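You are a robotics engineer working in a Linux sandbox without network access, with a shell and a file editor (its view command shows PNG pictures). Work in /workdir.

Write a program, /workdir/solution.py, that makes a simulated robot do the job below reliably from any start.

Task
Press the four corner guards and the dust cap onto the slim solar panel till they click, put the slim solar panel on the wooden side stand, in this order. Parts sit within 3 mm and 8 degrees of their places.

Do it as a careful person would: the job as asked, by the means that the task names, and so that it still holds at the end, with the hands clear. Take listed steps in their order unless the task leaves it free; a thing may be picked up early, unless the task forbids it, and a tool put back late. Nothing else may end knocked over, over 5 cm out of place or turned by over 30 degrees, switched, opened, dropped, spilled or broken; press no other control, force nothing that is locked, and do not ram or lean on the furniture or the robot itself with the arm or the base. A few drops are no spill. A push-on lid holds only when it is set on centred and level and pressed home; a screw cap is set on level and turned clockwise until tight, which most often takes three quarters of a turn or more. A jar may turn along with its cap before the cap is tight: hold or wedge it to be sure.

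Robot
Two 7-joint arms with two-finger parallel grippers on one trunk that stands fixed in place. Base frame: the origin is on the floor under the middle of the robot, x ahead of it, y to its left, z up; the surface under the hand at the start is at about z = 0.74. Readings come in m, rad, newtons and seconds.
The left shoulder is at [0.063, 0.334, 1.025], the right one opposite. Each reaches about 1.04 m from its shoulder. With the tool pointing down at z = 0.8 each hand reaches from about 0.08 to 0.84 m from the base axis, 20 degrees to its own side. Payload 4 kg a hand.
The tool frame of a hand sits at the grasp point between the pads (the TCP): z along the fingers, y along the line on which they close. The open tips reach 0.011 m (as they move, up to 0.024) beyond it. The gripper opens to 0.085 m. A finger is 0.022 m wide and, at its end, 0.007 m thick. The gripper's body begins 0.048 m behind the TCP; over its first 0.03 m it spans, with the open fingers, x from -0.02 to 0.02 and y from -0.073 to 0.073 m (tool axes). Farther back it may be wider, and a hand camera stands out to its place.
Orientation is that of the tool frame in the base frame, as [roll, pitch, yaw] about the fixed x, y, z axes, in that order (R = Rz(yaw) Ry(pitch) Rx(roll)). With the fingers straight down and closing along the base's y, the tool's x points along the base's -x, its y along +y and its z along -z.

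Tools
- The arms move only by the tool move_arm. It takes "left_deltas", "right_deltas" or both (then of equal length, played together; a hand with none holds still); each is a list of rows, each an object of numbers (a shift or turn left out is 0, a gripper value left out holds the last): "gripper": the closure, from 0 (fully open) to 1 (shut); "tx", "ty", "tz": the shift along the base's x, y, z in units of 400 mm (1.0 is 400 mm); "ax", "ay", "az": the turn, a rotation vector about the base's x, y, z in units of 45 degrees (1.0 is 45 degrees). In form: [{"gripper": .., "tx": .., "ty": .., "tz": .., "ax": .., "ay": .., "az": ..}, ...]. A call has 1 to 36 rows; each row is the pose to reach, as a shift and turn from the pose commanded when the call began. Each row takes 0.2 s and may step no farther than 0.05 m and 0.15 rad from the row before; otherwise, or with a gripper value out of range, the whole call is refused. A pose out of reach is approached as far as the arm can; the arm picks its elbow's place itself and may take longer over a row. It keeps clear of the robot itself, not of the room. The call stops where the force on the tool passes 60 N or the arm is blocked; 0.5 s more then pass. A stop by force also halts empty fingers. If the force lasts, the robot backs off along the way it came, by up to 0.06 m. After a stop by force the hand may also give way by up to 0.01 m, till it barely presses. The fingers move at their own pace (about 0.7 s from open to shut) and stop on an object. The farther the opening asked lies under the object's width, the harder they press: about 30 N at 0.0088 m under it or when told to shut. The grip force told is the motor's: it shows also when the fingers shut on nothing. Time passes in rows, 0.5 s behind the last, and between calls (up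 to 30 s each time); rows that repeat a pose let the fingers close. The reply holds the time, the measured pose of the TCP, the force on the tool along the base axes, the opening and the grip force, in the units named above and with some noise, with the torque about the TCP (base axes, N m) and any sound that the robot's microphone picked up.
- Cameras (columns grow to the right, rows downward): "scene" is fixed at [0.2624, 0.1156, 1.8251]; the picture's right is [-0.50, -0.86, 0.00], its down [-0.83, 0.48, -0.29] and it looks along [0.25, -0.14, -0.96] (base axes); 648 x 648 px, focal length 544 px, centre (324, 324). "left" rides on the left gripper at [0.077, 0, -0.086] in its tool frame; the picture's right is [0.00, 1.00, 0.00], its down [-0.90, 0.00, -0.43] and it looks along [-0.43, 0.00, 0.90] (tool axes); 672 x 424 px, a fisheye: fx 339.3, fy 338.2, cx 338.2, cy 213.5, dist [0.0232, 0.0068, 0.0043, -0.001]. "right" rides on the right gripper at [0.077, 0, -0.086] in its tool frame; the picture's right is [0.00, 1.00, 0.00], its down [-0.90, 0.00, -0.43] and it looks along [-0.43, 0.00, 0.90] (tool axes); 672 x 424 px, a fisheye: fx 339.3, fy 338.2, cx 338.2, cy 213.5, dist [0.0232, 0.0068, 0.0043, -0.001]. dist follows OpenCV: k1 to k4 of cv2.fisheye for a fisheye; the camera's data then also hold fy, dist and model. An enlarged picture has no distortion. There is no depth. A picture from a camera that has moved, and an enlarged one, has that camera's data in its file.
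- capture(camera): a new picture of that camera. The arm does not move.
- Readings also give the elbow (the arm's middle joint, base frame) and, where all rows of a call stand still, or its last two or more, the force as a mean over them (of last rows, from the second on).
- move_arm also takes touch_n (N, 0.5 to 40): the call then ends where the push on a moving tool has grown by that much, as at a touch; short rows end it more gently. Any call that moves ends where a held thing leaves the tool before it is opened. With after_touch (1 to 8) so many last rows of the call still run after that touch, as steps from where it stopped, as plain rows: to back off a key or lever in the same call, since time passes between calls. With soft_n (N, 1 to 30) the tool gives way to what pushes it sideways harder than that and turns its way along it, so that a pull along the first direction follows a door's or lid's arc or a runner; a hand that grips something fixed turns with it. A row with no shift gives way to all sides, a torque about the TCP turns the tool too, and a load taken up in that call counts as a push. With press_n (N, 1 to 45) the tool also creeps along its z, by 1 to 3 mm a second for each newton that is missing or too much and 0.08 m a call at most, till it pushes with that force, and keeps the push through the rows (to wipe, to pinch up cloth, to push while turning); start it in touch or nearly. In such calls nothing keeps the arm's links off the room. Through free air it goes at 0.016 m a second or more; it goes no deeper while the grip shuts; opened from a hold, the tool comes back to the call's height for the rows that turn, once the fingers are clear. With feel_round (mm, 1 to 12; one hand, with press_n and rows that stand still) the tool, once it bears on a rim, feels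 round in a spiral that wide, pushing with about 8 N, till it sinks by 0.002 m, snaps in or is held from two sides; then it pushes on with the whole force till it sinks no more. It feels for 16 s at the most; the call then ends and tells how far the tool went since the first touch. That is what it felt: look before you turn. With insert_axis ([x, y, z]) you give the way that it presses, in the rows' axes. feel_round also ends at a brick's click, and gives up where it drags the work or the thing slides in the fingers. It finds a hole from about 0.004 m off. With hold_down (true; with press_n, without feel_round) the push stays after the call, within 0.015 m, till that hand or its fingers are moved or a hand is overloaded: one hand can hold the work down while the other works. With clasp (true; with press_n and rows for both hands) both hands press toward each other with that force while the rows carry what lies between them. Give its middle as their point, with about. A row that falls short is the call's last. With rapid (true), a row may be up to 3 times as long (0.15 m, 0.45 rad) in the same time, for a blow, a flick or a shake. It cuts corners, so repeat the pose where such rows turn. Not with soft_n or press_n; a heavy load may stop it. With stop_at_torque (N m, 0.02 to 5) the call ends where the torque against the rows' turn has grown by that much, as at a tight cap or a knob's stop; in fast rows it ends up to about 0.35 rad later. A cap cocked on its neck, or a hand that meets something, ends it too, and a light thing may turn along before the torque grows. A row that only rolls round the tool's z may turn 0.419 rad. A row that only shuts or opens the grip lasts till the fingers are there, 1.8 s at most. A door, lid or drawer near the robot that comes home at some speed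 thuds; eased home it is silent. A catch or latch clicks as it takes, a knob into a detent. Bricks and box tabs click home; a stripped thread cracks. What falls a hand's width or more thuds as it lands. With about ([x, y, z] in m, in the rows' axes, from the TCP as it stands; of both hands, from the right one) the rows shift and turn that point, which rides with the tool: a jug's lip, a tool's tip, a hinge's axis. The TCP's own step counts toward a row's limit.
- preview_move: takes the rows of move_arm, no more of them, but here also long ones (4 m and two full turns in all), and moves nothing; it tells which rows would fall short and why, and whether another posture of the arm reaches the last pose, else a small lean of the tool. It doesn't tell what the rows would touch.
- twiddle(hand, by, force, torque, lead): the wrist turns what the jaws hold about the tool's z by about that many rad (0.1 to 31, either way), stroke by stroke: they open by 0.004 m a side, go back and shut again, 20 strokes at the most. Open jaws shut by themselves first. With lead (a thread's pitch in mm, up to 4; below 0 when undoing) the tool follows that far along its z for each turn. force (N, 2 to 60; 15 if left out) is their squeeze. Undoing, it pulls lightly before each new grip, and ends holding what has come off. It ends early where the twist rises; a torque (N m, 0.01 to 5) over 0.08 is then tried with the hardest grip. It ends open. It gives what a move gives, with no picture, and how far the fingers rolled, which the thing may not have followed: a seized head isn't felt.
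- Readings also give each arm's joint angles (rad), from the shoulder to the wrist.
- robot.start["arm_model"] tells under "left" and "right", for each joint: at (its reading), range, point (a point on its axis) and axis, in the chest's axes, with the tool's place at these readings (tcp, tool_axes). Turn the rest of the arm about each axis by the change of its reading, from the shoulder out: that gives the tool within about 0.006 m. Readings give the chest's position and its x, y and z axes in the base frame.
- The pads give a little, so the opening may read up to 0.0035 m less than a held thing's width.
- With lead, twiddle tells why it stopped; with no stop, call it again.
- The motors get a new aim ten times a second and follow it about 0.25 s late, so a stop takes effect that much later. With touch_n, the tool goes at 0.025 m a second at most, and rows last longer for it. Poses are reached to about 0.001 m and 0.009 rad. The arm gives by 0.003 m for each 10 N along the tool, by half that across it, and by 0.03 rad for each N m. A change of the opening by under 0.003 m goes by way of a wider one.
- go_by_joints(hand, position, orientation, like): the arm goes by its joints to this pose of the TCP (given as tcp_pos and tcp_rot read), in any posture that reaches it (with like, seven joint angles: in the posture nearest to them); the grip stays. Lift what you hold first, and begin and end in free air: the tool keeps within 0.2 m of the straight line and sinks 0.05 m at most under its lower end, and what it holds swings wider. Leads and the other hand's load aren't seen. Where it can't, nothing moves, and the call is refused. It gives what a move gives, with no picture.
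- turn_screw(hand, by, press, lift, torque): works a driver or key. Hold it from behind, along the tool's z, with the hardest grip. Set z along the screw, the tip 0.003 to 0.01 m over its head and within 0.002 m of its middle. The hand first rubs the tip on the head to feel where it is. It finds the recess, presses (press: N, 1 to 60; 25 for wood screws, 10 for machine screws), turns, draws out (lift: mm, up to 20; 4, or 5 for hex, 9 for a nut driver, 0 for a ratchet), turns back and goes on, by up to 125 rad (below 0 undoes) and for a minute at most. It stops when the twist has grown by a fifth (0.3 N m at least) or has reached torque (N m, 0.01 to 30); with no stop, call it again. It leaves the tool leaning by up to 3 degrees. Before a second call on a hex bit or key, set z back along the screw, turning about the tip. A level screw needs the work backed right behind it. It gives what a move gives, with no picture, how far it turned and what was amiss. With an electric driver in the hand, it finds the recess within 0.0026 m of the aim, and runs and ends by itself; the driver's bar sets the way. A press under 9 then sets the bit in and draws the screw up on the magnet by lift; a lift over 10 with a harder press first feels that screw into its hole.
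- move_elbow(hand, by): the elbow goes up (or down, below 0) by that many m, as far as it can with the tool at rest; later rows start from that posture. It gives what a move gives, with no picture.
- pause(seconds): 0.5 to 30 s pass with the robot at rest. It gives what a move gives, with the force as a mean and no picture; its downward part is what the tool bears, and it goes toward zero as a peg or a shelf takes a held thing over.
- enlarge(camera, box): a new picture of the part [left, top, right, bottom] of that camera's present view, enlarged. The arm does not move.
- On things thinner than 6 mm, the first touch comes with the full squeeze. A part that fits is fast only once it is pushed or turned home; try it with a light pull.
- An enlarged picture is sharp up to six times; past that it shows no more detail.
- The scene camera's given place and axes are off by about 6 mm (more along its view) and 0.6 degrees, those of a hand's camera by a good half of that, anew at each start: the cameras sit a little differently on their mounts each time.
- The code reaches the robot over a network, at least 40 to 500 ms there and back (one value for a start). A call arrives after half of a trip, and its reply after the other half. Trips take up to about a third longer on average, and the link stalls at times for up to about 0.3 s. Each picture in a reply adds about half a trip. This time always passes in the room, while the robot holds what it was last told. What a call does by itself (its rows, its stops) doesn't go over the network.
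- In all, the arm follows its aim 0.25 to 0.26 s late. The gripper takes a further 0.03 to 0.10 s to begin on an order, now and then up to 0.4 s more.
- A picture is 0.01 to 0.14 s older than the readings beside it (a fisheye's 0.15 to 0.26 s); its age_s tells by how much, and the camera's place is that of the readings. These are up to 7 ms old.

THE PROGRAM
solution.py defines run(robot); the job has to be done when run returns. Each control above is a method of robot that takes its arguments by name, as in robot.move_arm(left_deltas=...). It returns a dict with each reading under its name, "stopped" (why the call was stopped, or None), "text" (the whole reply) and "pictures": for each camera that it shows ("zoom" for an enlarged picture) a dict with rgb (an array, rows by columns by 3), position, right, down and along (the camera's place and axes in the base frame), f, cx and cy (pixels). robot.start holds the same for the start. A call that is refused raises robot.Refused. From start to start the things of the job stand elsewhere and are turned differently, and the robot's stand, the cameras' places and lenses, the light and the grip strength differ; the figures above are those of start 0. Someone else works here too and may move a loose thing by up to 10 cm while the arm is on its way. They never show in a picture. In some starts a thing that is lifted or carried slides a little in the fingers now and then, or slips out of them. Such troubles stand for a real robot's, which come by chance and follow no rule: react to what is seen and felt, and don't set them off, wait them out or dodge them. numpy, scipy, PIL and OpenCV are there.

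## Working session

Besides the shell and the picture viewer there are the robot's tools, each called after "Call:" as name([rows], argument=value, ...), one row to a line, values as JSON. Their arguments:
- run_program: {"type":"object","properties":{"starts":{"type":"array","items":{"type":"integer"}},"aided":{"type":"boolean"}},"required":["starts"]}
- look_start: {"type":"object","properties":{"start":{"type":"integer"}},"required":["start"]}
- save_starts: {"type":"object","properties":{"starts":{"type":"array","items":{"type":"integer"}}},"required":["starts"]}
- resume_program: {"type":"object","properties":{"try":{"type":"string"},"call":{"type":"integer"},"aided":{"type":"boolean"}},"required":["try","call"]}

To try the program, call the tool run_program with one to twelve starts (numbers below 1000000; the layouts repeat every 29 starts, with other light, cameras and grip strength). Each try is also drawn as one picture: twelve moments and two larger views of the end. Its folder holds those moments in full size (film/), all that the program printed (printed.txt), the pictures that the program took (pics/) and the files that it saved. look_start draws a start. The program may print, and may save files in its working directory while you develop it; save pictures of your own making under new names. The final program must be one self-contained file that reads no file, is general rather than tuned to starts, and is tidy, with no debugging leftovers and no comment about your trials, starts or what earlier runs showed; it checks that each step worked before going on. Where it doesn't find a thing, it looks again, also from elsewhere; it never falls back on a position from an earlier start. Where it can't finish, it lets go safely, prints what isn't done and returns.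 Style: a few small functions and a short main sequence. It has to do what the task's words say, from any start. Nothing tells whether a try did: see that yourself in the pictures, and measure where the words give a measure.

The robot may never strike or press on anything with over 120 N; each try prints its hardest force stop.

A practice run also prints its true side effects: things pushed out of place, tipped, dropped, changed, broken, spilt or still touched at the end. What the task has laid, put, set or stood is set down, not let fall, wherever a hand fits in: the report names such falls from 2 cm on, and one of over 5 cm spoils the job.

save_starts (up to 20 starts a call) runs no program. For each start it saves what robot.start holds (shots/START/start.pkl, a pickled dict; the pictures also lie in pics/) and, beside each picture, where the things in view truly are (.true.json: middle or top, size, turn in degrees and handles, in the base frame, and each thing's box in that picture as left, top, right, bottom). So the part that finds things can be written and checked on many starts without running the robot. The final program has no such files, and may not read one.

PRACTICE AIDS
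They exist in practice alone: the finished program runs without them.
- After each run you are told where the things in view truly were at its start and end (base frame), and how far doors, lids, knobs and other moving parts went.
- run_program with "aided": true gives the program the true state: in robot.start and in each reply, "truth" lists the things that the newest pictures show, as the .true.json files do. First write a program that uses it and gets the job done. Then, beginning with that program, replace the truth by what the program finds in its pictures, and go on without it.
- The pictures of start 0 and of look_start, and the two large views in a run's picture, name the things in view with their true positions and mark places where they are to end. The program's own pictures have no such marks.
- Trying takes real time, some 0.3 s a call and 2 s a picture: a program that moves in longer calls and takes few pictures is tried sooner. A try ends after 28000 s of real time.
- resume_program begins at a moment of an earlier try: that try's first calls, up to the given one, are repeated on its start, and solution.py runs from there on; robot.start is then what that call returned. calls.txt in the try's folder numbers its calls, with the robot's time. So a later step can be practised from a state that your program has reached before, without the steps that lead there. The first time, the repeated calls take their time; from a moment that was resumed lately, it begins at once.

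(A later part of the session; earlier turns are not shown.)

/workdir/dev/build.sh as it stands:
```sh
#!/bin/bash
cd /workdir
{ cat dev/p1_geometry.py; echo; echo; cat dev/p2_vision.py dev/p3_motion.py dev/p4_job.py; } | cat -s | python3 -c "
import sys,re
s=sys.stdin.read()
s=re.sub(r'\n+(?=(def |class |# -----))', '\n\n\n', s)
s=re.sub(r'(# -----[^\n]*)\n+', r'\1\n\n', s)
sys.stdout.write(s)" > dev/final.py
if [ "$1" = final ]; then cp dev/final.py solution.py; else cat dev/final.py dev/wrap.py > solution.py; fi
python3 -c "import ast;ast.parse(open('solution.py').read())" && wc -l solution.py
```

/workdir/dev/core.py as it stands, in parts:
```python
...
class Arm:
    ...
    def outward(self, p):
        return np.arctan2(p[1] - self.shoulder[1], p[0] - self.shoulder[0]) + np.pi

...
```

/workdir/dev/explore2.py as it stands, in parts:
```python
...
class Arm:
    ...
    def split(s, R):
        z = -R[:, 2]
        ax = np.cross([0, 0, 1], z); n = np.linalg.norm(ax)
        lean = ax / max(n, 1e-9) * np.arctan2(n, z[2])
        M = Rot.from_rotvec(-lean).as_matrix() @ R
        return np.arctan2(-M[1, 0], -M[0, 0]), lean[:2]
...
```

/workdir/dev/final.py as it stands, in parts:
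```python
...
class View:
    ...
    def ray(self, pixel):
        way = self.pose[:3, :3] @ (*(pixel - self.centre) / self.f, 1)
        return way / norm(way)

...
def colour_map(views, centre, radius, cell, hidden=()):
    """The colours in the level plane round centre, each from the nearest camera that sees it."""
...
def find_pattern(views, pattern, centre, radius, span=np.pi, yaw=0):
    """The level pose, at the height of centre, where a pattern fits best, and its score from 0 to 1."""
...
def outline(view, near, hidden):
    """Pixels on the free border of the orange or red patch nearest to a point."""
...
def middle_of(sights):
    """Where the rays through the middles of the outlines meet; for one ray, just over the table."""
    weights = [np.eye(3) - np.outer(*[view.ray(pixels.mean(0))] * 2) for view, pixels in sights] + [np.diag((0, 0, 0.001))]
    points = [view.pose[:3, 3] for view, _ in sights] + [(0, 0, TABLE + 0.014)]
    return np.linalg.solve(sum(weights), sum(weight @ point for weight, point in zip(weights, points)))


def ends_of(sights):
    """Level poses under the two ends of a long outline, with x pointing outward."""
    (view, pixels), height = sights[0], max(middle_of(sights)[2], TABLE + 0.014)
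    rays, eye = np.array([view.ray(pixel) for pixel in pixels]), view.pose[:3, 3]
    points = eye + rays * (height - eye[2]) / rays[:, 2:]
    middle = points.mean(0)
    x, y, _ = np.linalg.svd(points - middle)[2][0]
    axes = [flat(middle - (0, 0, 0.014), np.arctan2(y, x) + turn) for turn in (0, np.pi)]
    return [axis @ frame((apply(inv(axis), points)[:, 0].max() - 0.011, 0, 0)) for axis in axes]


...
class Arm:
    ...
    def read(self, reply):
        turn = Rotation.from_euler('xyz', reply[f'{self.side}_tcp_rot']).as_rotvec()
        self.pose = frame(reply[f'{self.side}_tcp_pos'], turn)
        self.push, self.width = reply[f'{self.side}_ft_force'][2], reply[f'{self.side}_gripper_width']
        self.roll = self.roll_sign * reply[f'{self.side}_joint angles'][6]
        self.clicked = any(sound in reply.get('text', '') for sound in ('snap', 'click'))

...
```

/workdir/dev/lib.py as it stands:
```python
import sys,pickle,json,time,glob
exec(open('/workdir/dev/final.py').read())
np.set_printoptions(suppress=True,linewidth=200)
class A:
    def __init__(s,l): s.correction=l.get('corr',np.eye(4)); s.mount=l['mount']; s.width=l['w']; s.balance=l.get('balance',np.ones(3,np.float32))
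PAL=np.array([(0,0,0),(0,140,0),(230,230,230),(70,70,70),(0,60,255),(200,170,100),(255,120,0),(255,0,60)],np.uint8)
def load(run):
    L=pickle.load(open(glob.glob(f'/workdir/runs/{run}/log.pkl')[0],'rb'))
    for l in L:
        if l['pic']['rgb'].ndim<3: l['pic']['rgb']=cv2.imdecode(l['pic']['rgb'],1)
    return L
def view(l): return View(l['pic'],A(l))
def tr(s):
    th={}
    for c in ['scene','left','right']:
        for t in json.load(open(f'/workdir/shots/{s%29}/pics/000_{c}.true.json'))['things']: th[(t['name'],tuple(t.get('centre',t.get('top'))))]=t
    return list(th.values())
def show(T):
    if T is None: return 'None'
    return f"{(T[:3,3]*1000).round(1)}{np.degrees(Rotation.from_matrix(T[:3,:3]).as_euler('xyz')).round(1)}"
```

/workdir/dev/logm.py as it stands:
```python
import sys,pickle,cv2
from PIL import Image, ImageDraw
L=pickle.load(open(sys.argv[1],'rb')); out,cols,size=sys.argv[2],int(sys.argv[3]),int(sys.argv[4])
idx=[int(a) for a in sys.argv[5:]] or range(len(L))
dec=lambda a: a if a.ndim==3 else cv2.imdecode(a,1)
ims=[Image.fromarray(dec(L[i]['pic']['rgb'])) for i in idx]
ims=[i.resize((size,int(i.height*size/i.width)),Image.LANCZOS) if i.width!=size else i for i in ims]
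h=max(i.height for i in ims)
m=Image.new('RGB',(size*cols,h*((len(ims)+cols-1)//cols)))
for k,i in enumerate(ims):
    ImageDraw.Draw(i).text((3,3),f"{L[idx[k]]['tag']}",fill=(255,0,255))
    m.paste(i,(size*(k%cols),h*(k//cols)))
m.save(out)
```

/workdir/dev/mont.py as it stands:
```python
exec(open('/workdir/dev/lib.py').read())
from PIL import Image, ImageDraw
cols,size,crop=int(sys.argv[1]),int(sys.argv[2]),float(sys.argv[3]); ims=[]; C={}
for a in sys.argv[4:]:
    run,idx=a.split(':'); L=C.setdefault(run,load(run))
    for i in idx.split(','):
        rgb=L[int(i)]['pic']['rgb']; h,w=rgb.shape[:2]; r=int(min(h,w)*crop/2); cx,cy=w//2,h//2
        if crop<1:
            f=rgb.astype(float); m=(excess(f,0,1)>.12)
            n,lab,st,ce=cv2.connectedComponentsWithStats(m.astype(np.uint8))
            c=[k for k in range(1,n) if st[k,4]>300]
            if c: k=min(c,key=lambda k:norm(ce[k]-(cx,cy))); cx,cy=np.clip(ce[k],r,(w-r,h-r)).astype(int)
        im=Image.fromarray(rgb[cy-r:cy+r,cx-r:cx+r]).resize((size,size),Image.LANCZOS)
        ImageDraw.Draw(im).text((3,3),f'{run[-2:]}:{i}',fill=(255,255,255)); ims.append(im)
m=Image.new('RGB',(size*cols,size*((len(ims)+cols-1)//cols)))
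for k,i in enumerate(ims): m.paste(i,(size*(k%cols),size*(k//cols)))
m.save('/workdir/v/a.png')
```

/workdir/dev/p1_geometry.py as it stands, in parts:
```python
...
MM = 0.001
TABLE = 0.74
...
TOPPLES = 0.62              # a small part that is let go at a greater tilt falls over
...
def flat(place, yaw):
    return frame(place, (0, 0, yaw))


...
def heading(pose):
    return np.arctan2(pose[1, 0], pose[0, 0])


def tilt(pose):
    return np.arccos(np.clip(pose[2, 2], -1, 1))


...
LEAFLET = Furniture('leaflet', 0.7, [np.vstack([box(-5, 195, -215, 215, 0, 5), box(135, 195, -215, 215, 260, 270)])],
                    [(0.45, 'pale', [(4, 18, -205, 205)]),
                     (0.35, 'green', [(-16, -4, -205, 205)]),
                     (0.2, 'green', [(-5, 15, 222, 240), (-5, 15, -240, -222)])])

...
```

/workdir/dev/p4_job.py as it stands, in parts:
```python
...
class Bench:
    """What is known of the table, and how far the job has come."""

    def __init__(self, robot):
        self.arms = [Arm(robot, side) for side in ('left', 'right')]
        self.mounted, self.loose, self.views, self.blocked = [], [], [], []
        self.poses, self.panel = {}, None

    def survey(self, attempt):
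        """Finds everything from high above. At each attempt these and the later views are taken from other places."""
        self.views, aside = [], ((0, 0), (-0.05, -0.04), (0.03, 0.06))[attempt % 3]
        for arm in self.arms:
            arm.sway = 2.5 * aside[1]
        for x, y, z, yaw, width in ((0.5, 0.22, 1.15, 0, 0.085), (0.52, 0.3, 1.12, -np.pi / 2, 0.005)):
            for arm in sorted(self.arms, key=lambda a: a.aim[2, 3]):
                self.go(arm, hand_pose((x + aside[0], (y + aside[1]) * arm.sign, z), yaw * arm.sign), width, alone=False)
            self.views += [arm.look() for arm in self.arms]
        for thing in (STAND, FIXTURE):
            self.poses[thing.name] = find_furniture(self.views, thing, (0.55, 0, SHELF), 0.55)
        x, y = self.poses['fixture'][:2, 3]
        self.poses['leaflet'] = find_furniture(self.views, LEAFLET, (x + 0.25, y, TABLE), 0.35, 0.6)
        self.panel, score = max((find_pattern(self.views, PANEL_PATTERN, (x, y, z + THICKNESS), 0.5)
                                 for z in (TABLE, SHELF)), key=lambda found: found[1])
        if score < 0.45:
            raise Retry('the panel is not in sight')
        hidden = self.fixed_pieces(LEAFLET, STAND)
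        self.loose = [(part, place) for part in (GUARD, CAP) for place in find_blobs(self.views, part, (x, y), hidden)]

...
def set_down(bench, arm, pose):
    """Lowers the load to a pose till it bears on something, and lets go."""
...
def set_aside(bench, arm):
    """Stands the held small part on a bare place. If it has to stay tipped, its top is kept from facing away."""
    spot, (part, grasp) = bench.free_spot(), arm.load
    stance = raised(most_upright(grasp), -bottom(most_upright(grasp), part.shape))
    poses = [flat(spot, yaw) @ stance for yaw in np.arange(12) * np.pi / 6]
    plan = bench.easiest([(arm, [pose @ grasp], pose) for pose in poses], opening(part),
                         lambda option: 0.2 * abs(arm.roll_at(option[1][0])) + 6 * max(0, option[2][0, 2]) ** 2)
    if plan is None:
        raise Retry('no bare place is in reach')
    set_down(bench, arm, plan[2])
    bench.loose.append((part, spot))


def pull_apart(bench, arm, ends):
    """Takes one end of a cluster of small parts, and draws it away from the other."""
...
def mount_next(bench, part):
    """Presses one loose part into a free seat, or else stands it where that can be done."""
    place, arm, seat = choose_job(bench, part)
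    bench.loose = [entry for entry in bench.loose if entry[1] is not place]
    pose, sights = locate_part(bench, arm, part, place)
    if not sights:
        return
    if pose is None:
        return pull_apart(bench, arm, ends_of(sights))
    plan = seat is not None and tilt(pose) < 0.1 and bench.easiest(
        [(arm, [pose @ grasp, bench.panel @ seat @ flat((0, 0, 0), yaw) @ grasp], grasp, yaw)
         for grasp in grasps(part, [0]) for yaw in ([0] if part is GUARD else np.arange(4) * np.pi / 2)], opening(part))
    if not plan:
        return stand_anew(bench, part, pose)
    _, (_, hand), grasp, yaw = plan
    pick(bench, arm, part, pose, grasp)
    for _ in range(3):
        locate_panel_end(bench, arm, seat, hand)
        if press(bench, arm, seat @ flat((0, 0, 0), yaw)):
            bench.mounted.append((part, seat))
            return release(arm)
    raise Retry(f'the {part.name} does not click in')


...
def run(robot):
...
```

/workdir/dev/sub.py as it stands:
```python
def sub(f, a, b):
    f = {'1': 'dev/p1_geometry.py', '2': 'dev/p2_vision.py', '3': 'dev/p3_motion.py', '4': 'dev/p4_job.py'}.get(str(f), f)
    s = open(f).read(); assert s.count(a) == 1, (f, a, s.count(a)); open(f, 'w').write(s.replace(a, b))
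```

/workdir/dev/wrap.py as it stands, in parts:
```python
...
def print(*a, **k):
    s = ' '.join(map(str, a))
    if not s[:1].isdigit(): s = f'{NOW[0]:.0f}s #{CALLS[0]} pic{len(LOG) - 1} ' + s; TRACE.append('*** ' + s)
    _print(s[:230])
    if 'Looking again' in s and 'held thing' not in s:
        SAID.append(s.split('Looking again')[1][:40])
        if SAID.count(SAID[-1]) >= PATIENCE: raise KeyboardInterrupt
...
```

```bash
cd /workdir && f(){ grep -v fit_panel runs/$1/trace.txt | grep -v ' pattern' | awk -v a=$2 -v b=$3 '($1+0>=a && $1+0<=b)' | cut -c1-175; echo; }; f 028_start12 410 460;  f 028_start12 460 830 | grep -E 'picked|set_aside|find_tumbled'; grep survey runs/028_start12/trace.txt; f 028_start17 290 440 | grep -v '  mv'; python3 dev/mont.py 2 400 0.7 028_start12:31,32
```

```text
410s #198    mv l 3 [534.2 -30.9 959.9] [-179.9    0.1    0.2] F [0.3, 0.0, -0.3] w 0.0852 0.1 q   
410s #199   look 30 f 487
410s #199 find_panel [558.5  -3.4 780.3][ -0.3  -0.3 -90.1]
414s #200    mv l 10 [663.7 204.1 853. ] [180.   -0.1  37. ] F [-0.2, 0.4, -0.3] w 0.0406 0.0 q [0.0, 0.9, -0.4, 1.1, 0.3, 1.2, -1.0]  
414s #201   look 31 f 782
414s #201 find_upright corner guard [692.9 238.8 740. ][ 0.   0.  -0.5] 4.361 tilt 0 low 740.0
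417s #202    mv l 8 [705.  270.8 832.2] [-179.9    0.1   82.7] F [0.0, 0.6, -0.4] w 0.0851 0.0 q [0.0, 1.0, -0.2, 0.9, 0.2, 1.2, -1.6]  
417s #203   look 32 f 1091
417s #203 find_tumbled corner guard [694.9 243.9 769.7][-162.   -10.1 -175.9] 2.325 tilt 159 low 739.5
417s #203 TILT corner guard False
449s #204    mv l 17 [673.8 251.6 832.4] [-179.8    0.   -31.9] F [-0.2, 0.3, 0.2] w 0.0606 0.1 q [-0.1, 1.0, -0.6, 1.1, 0.6, 1.2, 0.1]  
452s #205    mv l 11 [675.3 251.7 777.5] [-179.9    0.   -31.9] F [-1.5, 0.2, 0.3] w 0.0606 0.0 q [-0.1, 1.1, -0.6, 1.1, 0.6, 1.1, 0.1]  
454s #206    mv l 2 [676.2 252.4 779.7] [-179.7    0.   -31.8] F [-0.6, 0.4, 4.1] w 0.0 14.4 q   
456s #207    mv l 8 [646.6 271.2 779.8] [-179.8   -0.1  -31.9] F [0.2, -0.7, 3.5] w 0.0 15.2 q [-0.2, 1.0, -0.6, 1.3, 0.6, 1.0, 0.1]  
458s #208    mv l 2 [646.  272.1 780.2] [-179.7   -0.2  -32.3] F [1.4, 0.1, 4.8] w 0.0095 0.1 q   
459s #209    mv l 4 [646.4 270.9 833.6] [-179.8   -0.2  -32.4] F [-0.2, 0.0, 0.1] w 0.01 0.0 q   
459s #209 pull_apart left [674.4 251.6 750.8][  0.    0.  148.2] [701.4 234.9 750.8][  0.    0.  -31.8]

466s #213 find_tumbled corner guard [364.2 179.2 769. ][179.8  -0.1 -60.3] 0.096 tilt 180 low 740.3
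480s #221 picked left corner guard [364.2 179.2 769. ][179.8  -0.1 -60.3] grasp [ 9.8  0.  -0.2][  0.  -42.5   0. ]
496s #230 set_aside left [411.   77.  832.2][-179.6  -57.  -120.2]
504s #234 find_tumbled corner guard [402.8  63.8 760.6][ 178.4  -59.9 -115.1] 0.096 tilt 120 low 739.7
519s #242 picked left corner guard [402.8  63.8 760.6][ 178.4  -59.9 -115.1] grasp [24.1  0.4 27.2][ -0.  -88.3   1. ]
532s #250 set_aside left [410.9  77.1 831.1][-179.3  -57.2 -119.7]
549s #259 picked left corner guard [410.9  73.4 740. ][ 0.   0.  40.8] grasp [-0.  -0.  39.9][180.   0. -90.]
580s #282 find_tumbled corner guard [440.4  -0.8 768. ][179.8   1.3 -29.2] 0.119 tilt 179 low 739.2
592s #288 picked right corner guard [440.4  -0.8 768. ][179.8   1.3 -29.2] grasp [-9.8  0.  -0.2][  0.  -42.5 180. ]
607s #294 set_aside right [419.4  65.3 831.4][-179.7  -57.4  -59.8]
618s #299 find_tumbled corner guard [425.9  57.4 757.9][178.4  66.9 116.8] 0.124 tilt 113 low 739.8
630s #306 picked left corner guard [425.9  57.4 757.9][178.4  66.9 116.8] grasp [-21.5   0.3  26.3][  0.  -76.9 179.3]
644s #314 set_aside left [416.5  61.  831.3][ 180.   -57.2 -120.9]
652s #318 find_tumbled corner guard [413.9  49.2 757.7][179.1  67.7  58. ] 0.101 tilt 112 low 739.8
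665s #325 picked left corner guard [413.9  49.2 757.7][179.1  67.7  58. ] grasp [-21.5   0.1  26.3][  0.  -76.9 179.6]
677s #332 set_aside left [418.   59.4 831.9][-179.7  -57.2 -120.7]
685s #336 find_tumbled corner guard [412.4  51.7 757.8][179.1  67.7  60.6] 0.097 tilt 112 low 739.8
701s #345 picked left corner guard [412.4  51.7 757.8][179.1  67.7  60.6] grasp [-22.1   0.1  27.2][  0.  -88.3 179.6]
714s #354 set_aside left [422.1  67.7 831.6][-179.4  -57.1 -121. ]
734s #364 picked left corner guard [422.9  68.8 740. ][   0.     0.  -112.2] grasp [ 0.  -0.  39.9][180.   0.  -0.]
773s #392 find_tumbled corner guard [362.7  -3.  768.2][-179.3    0.5   29.6] 0.148 tilt 179 low 739.5
787s #401 picked right corner guard [362.7  -3.  768.2][-179.3    0.5   29.6] grasp [-0.  -9.8 -0.2][  0.  -42.5 -90. ]
800s #408 set_aside right [418.8  62.5 832.2][-179.9  -57.6   90.2]
810s #413 find_tumbled corner guard [421.9  77.6 757.9][-112.5   -0.2    1.7] 0.084 tilt 112 low 740.0
828s #422 picked right corner guard [421.9  77.6 757.9][-112.5   -0.2    1.7] grasp [  0.1 -23.7  31.2][-180.   -80.2   90.2]
23s #10 survey [('cor', [340.0, -154.0]), ('cor', [373.0, -251.0]), ('cor', [650.0, 53.0]), ('cor', [684.0, 238.0]), ('dus', [409.0, -85.0])]
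394s #194 survey [('cor', [363.0, 178.0]), ('cor', [364.0, -4.0]), ('cor', [441.0, -1.0]), ('cor', [684.0, 241.0])]
915s #471 survey [('cor', [707.0, 167.0]), ('dus', [641.0, 272.0])]
291s #155   look 28 f 785
291s #155 find_upright corner guard [391.3  78.8 740. ][ 0.   0.  29.1] 2.429 tilt 0 low 740.0
293s #157   look 29 f 1131
293s #157 find_tumbled corner guard [386.1  91.8 755.9][106.2 -44.1  16.9] 0.176 tilt 102 low 739.3
293s #157 TILT corner guard (102, [386.0, 92.0, 756.0])
303s #163 picked left corner guard [386.1  91.8 755.9][106.2 -44.1  16.9] grasp [14.  13.9 31.2][-180.   -80.2 -135.3]
315s #169 set_aside left [479.9 106.4 831.7][179.9 -57.3  44.8]
318s #171   look 30 f 907
318s #171 find_upright corner guard [493.5 119.7 740. ][  0.    0.  -87.7] 1.738 tilt 0 low 740.0
320s #173   look 31 f 1021
320s #173 find_tumbled corner guard [487.4 115.3 740.9][ 37.9 -31.8 169.3] 0.148 tilt 48 low 738.1
320s #173 TILT corner guard (48, [487.0, 115.0, 741.0])
334s #180 picked right corner guard [487.4 115.3 740.9][ 37.9 -31.8 169.3] grasp [ 8.   7.9 40.8][ 180.   -45.8 -135.3]
344s #186 set_aside right [474.4 112.9 834.4][-179.9  -45.8  -15.2]
353s #189   look 32 f 917
353s #189 find_upright corner guard [482.5 111.3 740. ][  0.    0.  120.1] 0.114 tilt 0 low 740.0
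360s #195 picked left corner guard [482.5 111.3 740. ][  0.    0.  120.1] grasp [-0.  -0.  39.9][180.   0. -90.]
379s #202   look 33 f 324
379s #203   look 34 f 324
395s #206   look 35 f 324
395s #207   look 36 f 324
395s #207 survey [('cor', [453.0, -58.0]), ('cor', [466.0, 33.0]), ('cor', [475.0, 113.0]), ('cor', [804.0, -268.0]), ('cor', [831.0, -262.0]), ('cor', [829.0, -91.0]), ('cor'
411s #212   look 37 f 311
417s #216   look 38 f 493
417s #216 find_panel [613.4  59.1 780.2][  0.1  -0.2 -88.9]
426s #219   look 39 f 832
426s #219 find_upright corner guard [473.7 112.3 740. ][  0.    0.  107.3] 0.12 tilt 0 low 740.0
```

View /workdir/v/a.png

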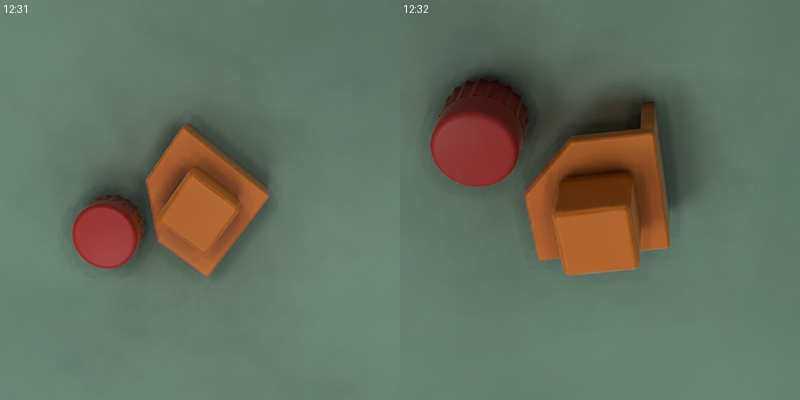

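```bash
cd /workdir && grep -E 'survey| pattern' runs/028_start17/trace.txt | cut -c1-330; python3 dev/logm.py runs/028_start17/log.pkl v/a.png 2 600 33 34 35 36
```

```text
21s #10  pattern [ 565. -300.  764.][  0.   0. -90.] 0.97
21s #10  pattern [600.  52. 764.][  0.    0.  -91.1] 0.97
21s #10  pattern [ 782. -100.  740.][ 0.   0.  -7.4] 0.98
21s #10  pattern [580.   5. 756.][  0.   0. -15.] 0.76
21s #10  pattern [572.   7. 780.][  0.    0.  -20.1] 0.73
21s #10 survey [('cor', [396.0, -114.0]), ('cor', [491.0, 108.0]), ('cor', [573.0, 277.0]), ('cor', [790.0, 168.0]), ('dus', [404.0, 142.0])]
33s #13  pattern [612.  53. 764.][  0.    0.  -88.9] 0.89
61s #28  pattern [612.  58. 764.][  0.   0. -90.] 0.88
215s #101  pattern [ 568. -298.  764.][  0.   0. -90.] 0.99
215s #101  pattern [608.  47. 764.][  0.    0.  -91.1] 0.91
215s #101  pattern [ 786. -100.  740.][ 0.   0.  -8.6] 1.0
215s #101  pattern [620.  64. 756.][  0.    0.  -88.3] 0.78
215s #101  pattern [612.  57. 780.][  0.    0.  -89.5] 0.85
215s #101 survey [('cor', [393.0, 80.0]), ('cor', [455.0, -58.0]), ('cor', [577.0, 273.0]), ('cor', [797.0, 163.0]), ('dus', [407.0, 147.0])]
228s #104  pattern [610.  53. 764.][  0.   0. -90.] 0.88
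395s #207  pattern [ 568. -297.  764.][  0.   0. -90.] 0.98
395s #207  pattern [608.  48. 764.][  0.    0.  -91.1] 0.89
395s #207  pattern [551. 108. 740.][0.  0.  0.6] 0.82
395s #207  pattern [620.  65. 756.][  0.    0.  -88.3] 0.76
395s #207  pattern [612.  56. 780.][  0.    0.  -89.5] 0.81
395s #207 survey [('cor', [453.0, -58.0]), ('cor', [466.0, 33.0]), ('cor', [475.0, 113.0]), ('cor', [804.0, -268.0]), ('cor', [831.0, -262.0]), ('cor', [829.0, -91.0]), ('cor', [857.0, -75.0]), ('cor', [1016.0, -24.0]), ('dus', [408.0, 147.0]), ('dus', [821.0, -236.0]), ('dus', [1044.0, -133.0])]
411s #212  pattern [610.  53. 764.][  0.   0. -90.] 0.89
466s #237  pattern [ 568. -297.  764.][  0.   0. -90.] 0.98
466s #237  pattern [608.  48. 764.][  0.    0.  -91.1] 0.9
466s #237  pattern [786. -98. 740.][ 0.   0.  -8.6] 1.0
466s #237  pattern [620.  61. 756.][  0.    0.  -87.2] 0.77
466s #237  pattern [612.  58. 780.][  0.    0.  -89.5] 0.83
466s #237 survey [('cor', [454.0, -58.0]), ('cor', [466.0, 32.0]), ('cor', [490.0, 180.0]), ('dus', [407.0, 147.0])]
479s #240  pattern [610.  53. 764.][  0.   0. -90.] 0.88
694s #408  pattern [ 570. -297.  764.][  0.   0. -90.] 0.99
718s #422  pattern [ 570. -297.  764.][  0.   0. -90.] 0.99
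```

View /workdir/v/a.png

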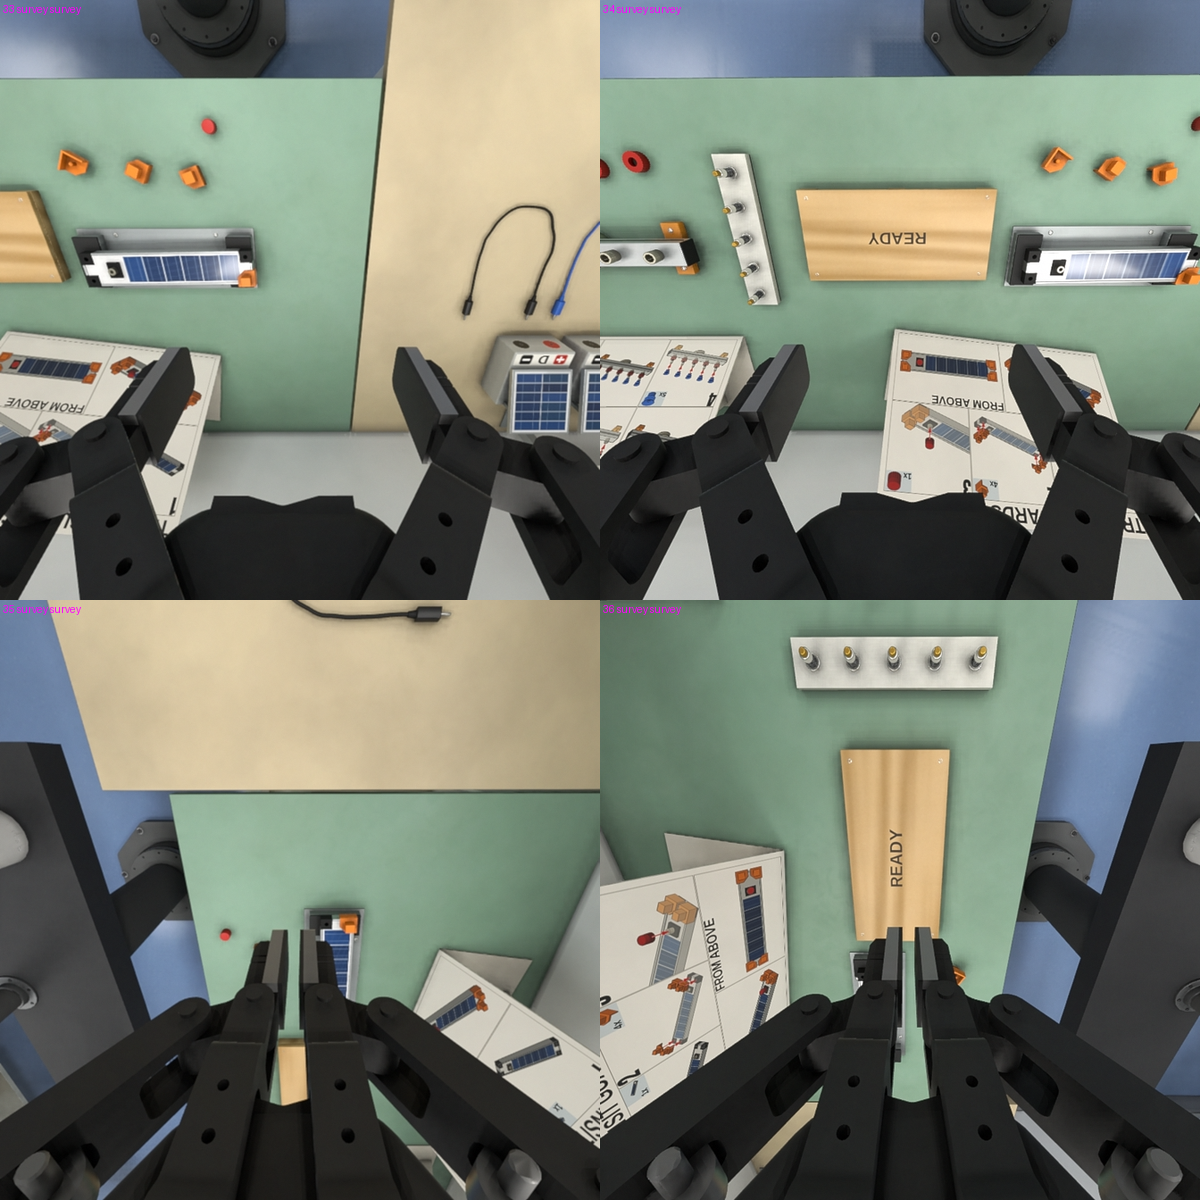

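```bash
cd /workdir && cat > dev/t29.py <<'E'
exec(open('/workdir/dev/lib.py').read())
import re
rows=[]
for f in sorted(glob.glob('runs/0[12]*/trace.txt')):
    T=[l for l in open(f)]
    n=0
    for i,l in enumerate(T):
        if re.match(r'\d+s #\d+ survey',l) and 'pattern' in T[i-5]:
            v=[[float(x) for x in re.findall(r'-?\d+\.\d*',t.split('pattern')[1])] for t in T[i-5:i]]
            rows.append((f[5:16],n,v[2][0]-v[1][0],v[2][1]-v[1][1],v[2][5],v[2][6],v[0][6],v[1][6],max(v[3][6],v[4][6]))); n+=1
a=np.array([r[1:] for r in rows]); print(len(a))
for k in range(3):
    b=a[a[:,0]%3==k]; print(k,len(b),'min',b.min(0),'max',b.max(0))
for r in rows:
    if r[5]<.86 or r[2]<100: print(r)
L=load('028_start17'); vs=[view(L[i]) for i in (33,34,35,36)]
print(find_pattern(vs,LEAFLET.pattern,np.array([.786,-.1,TABLE]),.05,.6))
p,c=colour_map(vs,np.array([.7,0,TABLE]),.4,.001)
from PIL import Image
Image.fromarray(PAL[c][::-1,::-1]).save('v/a.png')
E
python3 dev/t29.py
```

```text
196
0 95 min [   0.     73.   -220.    -17.8     0.87    0.96    0.78    0.57] max [ 12.   218.    95.    19.5    1.     0.99   0.98   0.95]
1 60 min [   1.     80.   -208.    -11.5     0.87    0.96    0.74    0.65] max [ 13.   218.    84.    18.3    1.     0.99   0.98   0.9 ]
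2 41 min [   2.    -57.   -201.     -9.7     0.82    0.95    0.79    0.6 ] max [ 14.   215.    83.    18.3    1.     0.99   0.97   0.92]
('013_start45', 0, 80.0, -158.0, -1.1, 1.0, 0.98, 0.97, 0.83)
('013_start45', 1, 80.0, -160.0, -1.1, 0.95, 0.98, 0.96, 0.82)
('013_start45', 2, 73.0, -164.0, -1.1, 1.0, 0.99, 0.96, 0.77)
('013_start45', 3, 85.0, -161.0, -1.1, 1.0, 0.99, 0.78, 0.76)
('017_start47', 2, 202.0, -77.0, -4.6, 0.85, 0.96, 0.95, 0.65)
('018_start47', 2, 202.0, -81.0, -5.7, 0.85, 0.95, 0.95, 0.67)
('021_start49', 0, 73.0, -213.0, -3.4, 0.9, 0.98, 0.91, 0.73)
('022_start49', 0, 73.0, -214.0, -3.4, 0.9, 0.98, 0.91, 0.73)
('022_start49', 1, 85.0, -164.0, -5.7, 0.99, 0.97, 0.86, 0.75)
('022_start49', 2, 83.0, -159.0, -4.6, 1.0, 0.97, 0.79, 0.73)
('027_start16', 0, 77.0, -160.0, -1.1, 1.0, 0.97, 0.98, 0.87)
('028_start17', 2, -57.0, 60.0, 0.6, 0.82, 0.98, 0.89, 0.81)
('028_start20', 0, 80.0, -220.0, -3.4, 0.89, 0.97, 0.92, 0.75)
('028_start20', 1, 85.0, -161.0, -4.6, 0.99, 0.96, 0.93, 0.79)
(array([[ 0.98877108,  0.14943813,  0.        ,  0.784     ],
       [-0.14943813,  0.98877108, -0.        , -0.097     ],
       [-0.        ,  0.        ,  1.        ,  0.74      ],
       [ 0.        ,  0.        ,  0.        ,  1.        ]]), np.float32(0.78044033))
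```

View /workdir/v/a.png

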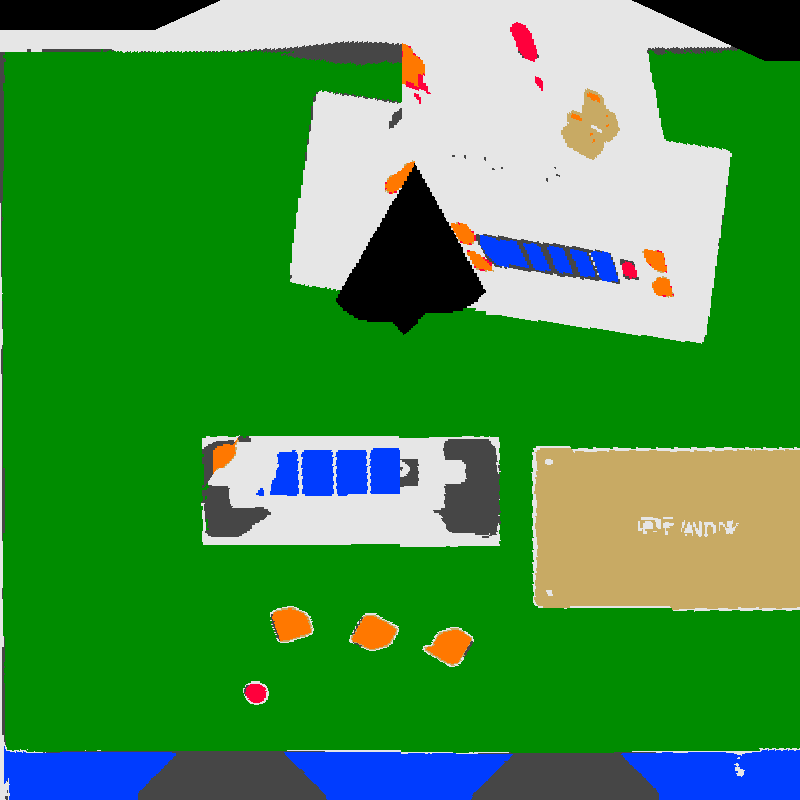

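```bash
cd /workdir && cat > dev/t30.py <<'E'
exec(open('/workdir/dev/lib.py').read())
from PIL import Image
L=load('028_start20'); vs=[view(L[i]) for i in (0,1,2,3)]
p,c=colour_map(vs,np.array([.7,-.1,TABLE]),.4,.001)
Image.fromarray(PAL[c][::-1,::-1]).save('v/a.png')
E
python3 dev/t30.py
```

```text
(no output)
```

View /workdir/v/a.png

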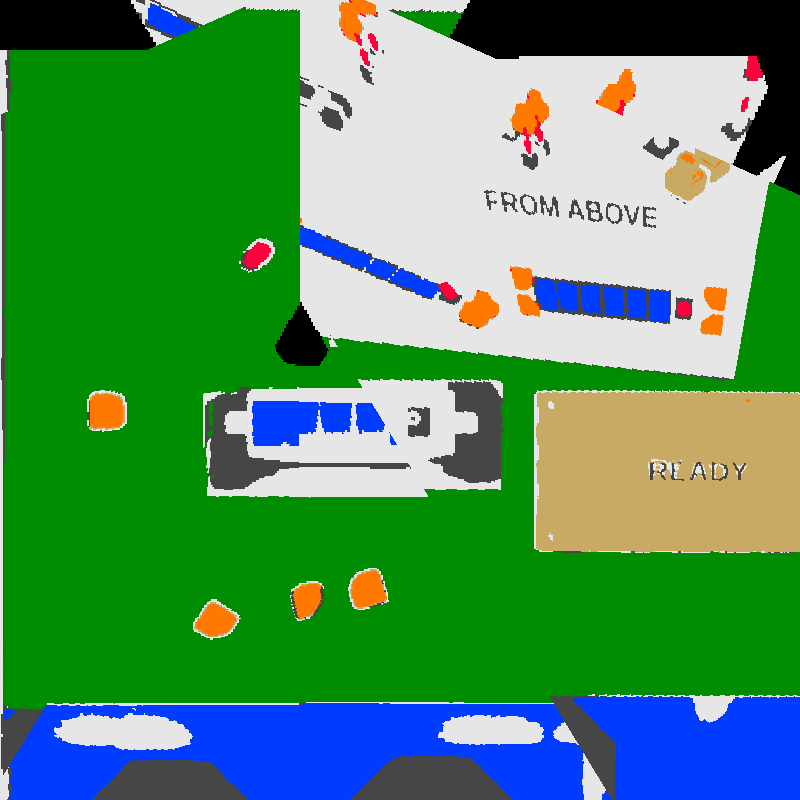

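```bash
cd /workdir && grep -E 'survey| pattern' runs/028_start20/trace.txt | cut -c1-230 | head -16
```

```text
21s #10  pattern [ 622. -400.  764.][  0.   0. -90.] 0.97
21s #10  pattern [657. -55. 764.][  0.    0.  -87.7] 0.92
21s #10  pattern [ 737. -275.  740.][ 0.   0.  -3.4] 0.89
21s #10  pattern [669. -45. 756.][  0.    0.  -88.3] 0.71
21s #10  pattern [659. -55. 780.][  0.    0.  -88.3] 0.75
21s #10 survey [('cor', [477.0, 88.0]), ('cor', [497.0, -7.0]), ('cor', [507.0, -73.0]), ('cor', [683.0, 199.0]), ('dus', [834.0, 53.0])]
33s #13  pattern [659. -45. 764.][  0.    0.  -91.1] 0.88
295s #157  pattern [ 617. -397.  764.][  0.   0. -90.] 0.96
295s #157  pattern [653. -54. 764.][  0.    0.  -88.9] 0.93
295s #157  pattern [ 738. -215.  740.][ 0.   0.  -4.6] 0.99
295s #157  pattern [668. -44. 756.][  0.    0.  -89.5] 0.71
295s #157  pattern [655. -50. 780.][  0.    0.  -89.5] 0.79
295s #157 survey [('cor', [462.0, -140.0]), ('cor', [537.0, 132.0]), ('cor', [543.0, 54.0]), ('cor', [685.0, 197.0]), ('dus', [835.0, 49.0])]
308s #160  pattern [658. -49. 764.][  0.   0. -90.] 0.89
755s #473  pattern [ 617. -397.  764.][  0.   0. -90.] 0.99
784s #494  pattern [ 617. -396.  764.][  0.   0. -90.] 0.99
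```

```bash
cd /workdir && python3 - <<'E'
exec(open('dev/sub.py').read())
sub(1, "(0.35, 'green', [(-16, -4, -205, 205)]),\n                     (0.2, 'green', [", "(0.35, 'green unseen', [(-16, -4, -205, 205)]),\n                     (0.2, 'green unseen', [")
sub(4, "(x + 0.25, y, TABLE), 0.35, 0.6)", "(x + 0.33, y, TABLE), 0.36, 0.6)")
sub(2, '''def ends_of(sights):
    """Level poses under the two ends of a long outline, with x pointing outward."""
    (view, pixels), height = sights[0], max(middle_of(sights)[2], TABLE + 0.014)
    rays, eye = np.array([view.ray(pixel) for pixel in pixels]), view.pose[:3, 3]
    points = eye + rays * (height - eye[2]) / rays[:, 2:]
    middle = points.mean(0)
    x, y, _ = np.linalg.svd(points - middle)[2][0]
    axes = [flat(middle - (0, 0, 0.014), np.arctan2(y, x) + turn) for turn in (0, np.pi)]
''', '''def ends_of(view, pixels):
    """Level poses on the table under the two ends of a long outline, with x pointing outward."""
    points = np.array([middle_of([(view, pixel[None])]) for pixel in pixels])
    middle = points.mean(0)
    x, y, _ = np.linalg.svd(points - middle)[2][0]
    axes = [flat((*middle[:2], TABLE), np.arctan2(y, x) + turn) for turn in (0, np.pi)]
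''')
sub(4, "ends_of(sights))", "ends_of(*sights[0]))")
E
dev/build.sh; cat > dev/t31.py <<'E'
exec(open('/workdir/dev/lib.py').read())
import re
from multiprocessing import Pool
cv2.setNumThreads(1)
def job(f):
    T=[l for l in open(f)]; run=f.split('/')[1]; out=[]
    L=load(run); n=0
    for i,l in enumerate(T):
        if re.match(r'\d+s #\d+ survey',l) and 'pattern' in T[i-5] and n<4:
            v=[[float(x) for x in re.findall(r'-?\d+\.\d*',t.split('pattern')[1])] for t in T[i-5:i]]
            k=int(re.search(r'look (\d+)',T[i-6])[1])
            vs=[view(L[j]) for j in range(k-3,k+1)]
            p,s=find_pattern(vs,LEAFLET.pattern,np.array([v[1][0]*MM+.33,v[1][1]*MM,TABLE]),.36,.6)
            out.append((int(run.split('start')[1])%29,run,n,*(p[:2,3]*1000).round(),round(np.degrees(heading(p))),round(float(s),2),v[2][0],v[2][1],v[2][5],v[2][6])); n+=1
    return out
R=sum(Pool(8).map(job,sorted(glob.glob('runs/02[0-8]*/trace.txt')+glob.glob('runs/01[789]*/trace.txt'))),[])
for lay in range(29):
    r=[x for x in R if x[0]==lay]
    if not r: print(lay,'none'); continue
    a=np.array([x[3:] for x in r])
    print(lay,len(r),'new',np.median(a[:,:3],0),'spread',np.ptp(a[:,:3],axis=0),'min',a[:,3].min(),'| old spread',np.ptp(a[:,4:7],axis=0).round(),a[:,7].min())
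E
nproc; time python3 dev/t31.py; python3 - <<'E'
exec(open('/workdir/dev/lib.py').read())
L=load('023_start66')
for i,j in ((22,23),(33,34),(41,42)):
    print([show(e) for e in ends_of(view(L[i]),outline(view(L[i]),np.array([.471,.212,.754]),L[i]['parts'][:1]))])
E
```

```text
1156 solution.py
2
0 10 new [ 771. -113.    3.] spread [4. 6. 1.] min 0.97 | old spread [4. 6. 1.] 0.93
1 1 new [722. -19.  -1.] spread [0. 0. 0.] min 0.96 | old spread [0. 0. 0.] 0.96
2 8 new [744. -32.  10.] spread [4. 9. 4.] min 0.94 | old spread [3. 6. 4.] 0.93
3 6 new [ 767. -206.    2.] spread [ 8. 22.  0.] min 0.98 | old spread [8. 8. 2.] 0.95
4 1 new [747.  39. -15.] spread [0. 0. 0.] min 0.95 | old spread [0. 0. 0.] 0.95
5 1 new [808. -51.  -7.] spread [0. 0. 0.] min 1.0 | old spread [0. 0. 0.] 1.0
6 6 new [774.  86.   8.] spread [3. 3. 3.] min 0.96 | old spread [3. 3. 3.] 0.95
7 5 new [788. 181. -10.] spread [ 3. 13.  0.] min 0.97 | old spread [ 3. 10.  0.] 0.94
8 10 new [ 765.  -106.5   18. ] spread [2. 7. 2.] min 0.93 | old spread [2. 7. 2.] 0.93
9 6 new [720. -90.   6.] spread [6. 5. 2.] min 0.99 | old spread [6. 5. 2.] 0.99
10 3 new [747.  64. -18.] spread [8. 2. 1.] min 0.96 | old spread [8. 2. 1.] 0.96
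11 none
12 7 new [759. -99.  -1.] spread [3. 9. 1.] min 0.96 | old spread [6. 8. 0.] 0.92
13 none
14 none
15 none
16 1 new [ 682. -113.   -1.] spread [0. 0. 0.] min 1.0 | old spread [0. 0. 0.] 1.0
17 4 new [786. -99.  -9.] spread [4. 4. 2.] min 0.85 | old spread [235. 208.   9.] 0.82
18 16 new [ 855.  -133.5   -5. ] spread [ 4. 10.  2.] min 0.92 | old spread [4. 8. 3.] 0.85
19 1 new [863.  43.   8.] spread [0. 0. 0.] min 1.0 | old spread [0. 0. 0.] 1.0
20 6 new [ 738.  -222.    -5.5] spread [ 9. 16.  1.] min 0.99 | old spread [12. 60.  2.] 0.89
21 3 new [740.  11.  -1.] spread [0. 8. 1.] min 0.94 | old spread [0. 8. 1.] 0.94
22 4 new [725.5 -45.    5. ] spread [1. 5. 1.] min 0.97 | old spread [1. 5. 1.] 0.97
23 2 new [ 744. -180.    6.] spread [8. 8. 0.] min 0.98 | old spread [8. 8. 0.] 0.98
24 1 new [715. -95.  -9.] spread [0. 0. 0.] min 0.95 | old spread [0. 0. 0.] 0.95
25 1 new [778.  18.   1.] spread [0. 0. 0.] min 0.99 | old spread [0. 0. 0.] 0.96
26 1 new [807.  31.  -1.] spread [0. 0. 0.] min 1.0 | old spread [0. 0. 0.] 0.99
27 2 new [808.5   1.5  -5.5] spread [3. 1. 1.] min 1.0 | old spread [3. 5. 1.] 0.99
28 2 new [ 812.5 -266.5    5. ] spread [5. 7. 0.] min 0.99 | old spread [5. 5. 1.] 1.0
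['[452.4 207.5 740. ][   0.     0.  -165.6]', '[491.1 217.5 740. ][ 0.   0.  14.4]']
['[451.9 207.  740. ][   0.     0.  -169.9]', '[492.2 214.2 740. ][ 0.   0.  10.1]']
['[452.8 207.  740. ][   0.     0.  -165.6]', '[491.6 216.9 740. ][ 0.   0.  14.4]']
real	0m40.510s
user	1m15.537s
sys	0m4.003s
```

```bash
cd /workdir && python3 - <<'E'
exec(open('dev/sub.py').read())
sub(4, '''    set_down(bench, arm, plan[2])
    bench.loose.append((part, spot))
''', '''    set_down(bench, arm, plan[2])
    bench.loose.append((part, spot))
    if tilt(stance) > TOPPLES:
        bench.shunned += plan[1]
''')
s=open('dev/p4_job.py').read().replace('.blocked','.shunned'); open('dev/p4_job.py','w').write(s)
sub(4, '''    """What is known of the table, and how far the job has come."""''', '''    """What is known of the table, and how far the job has come. shunned are hand poses that did not work well."""''')
E
dev/build.sh
```

```text
1158 solution.py
```

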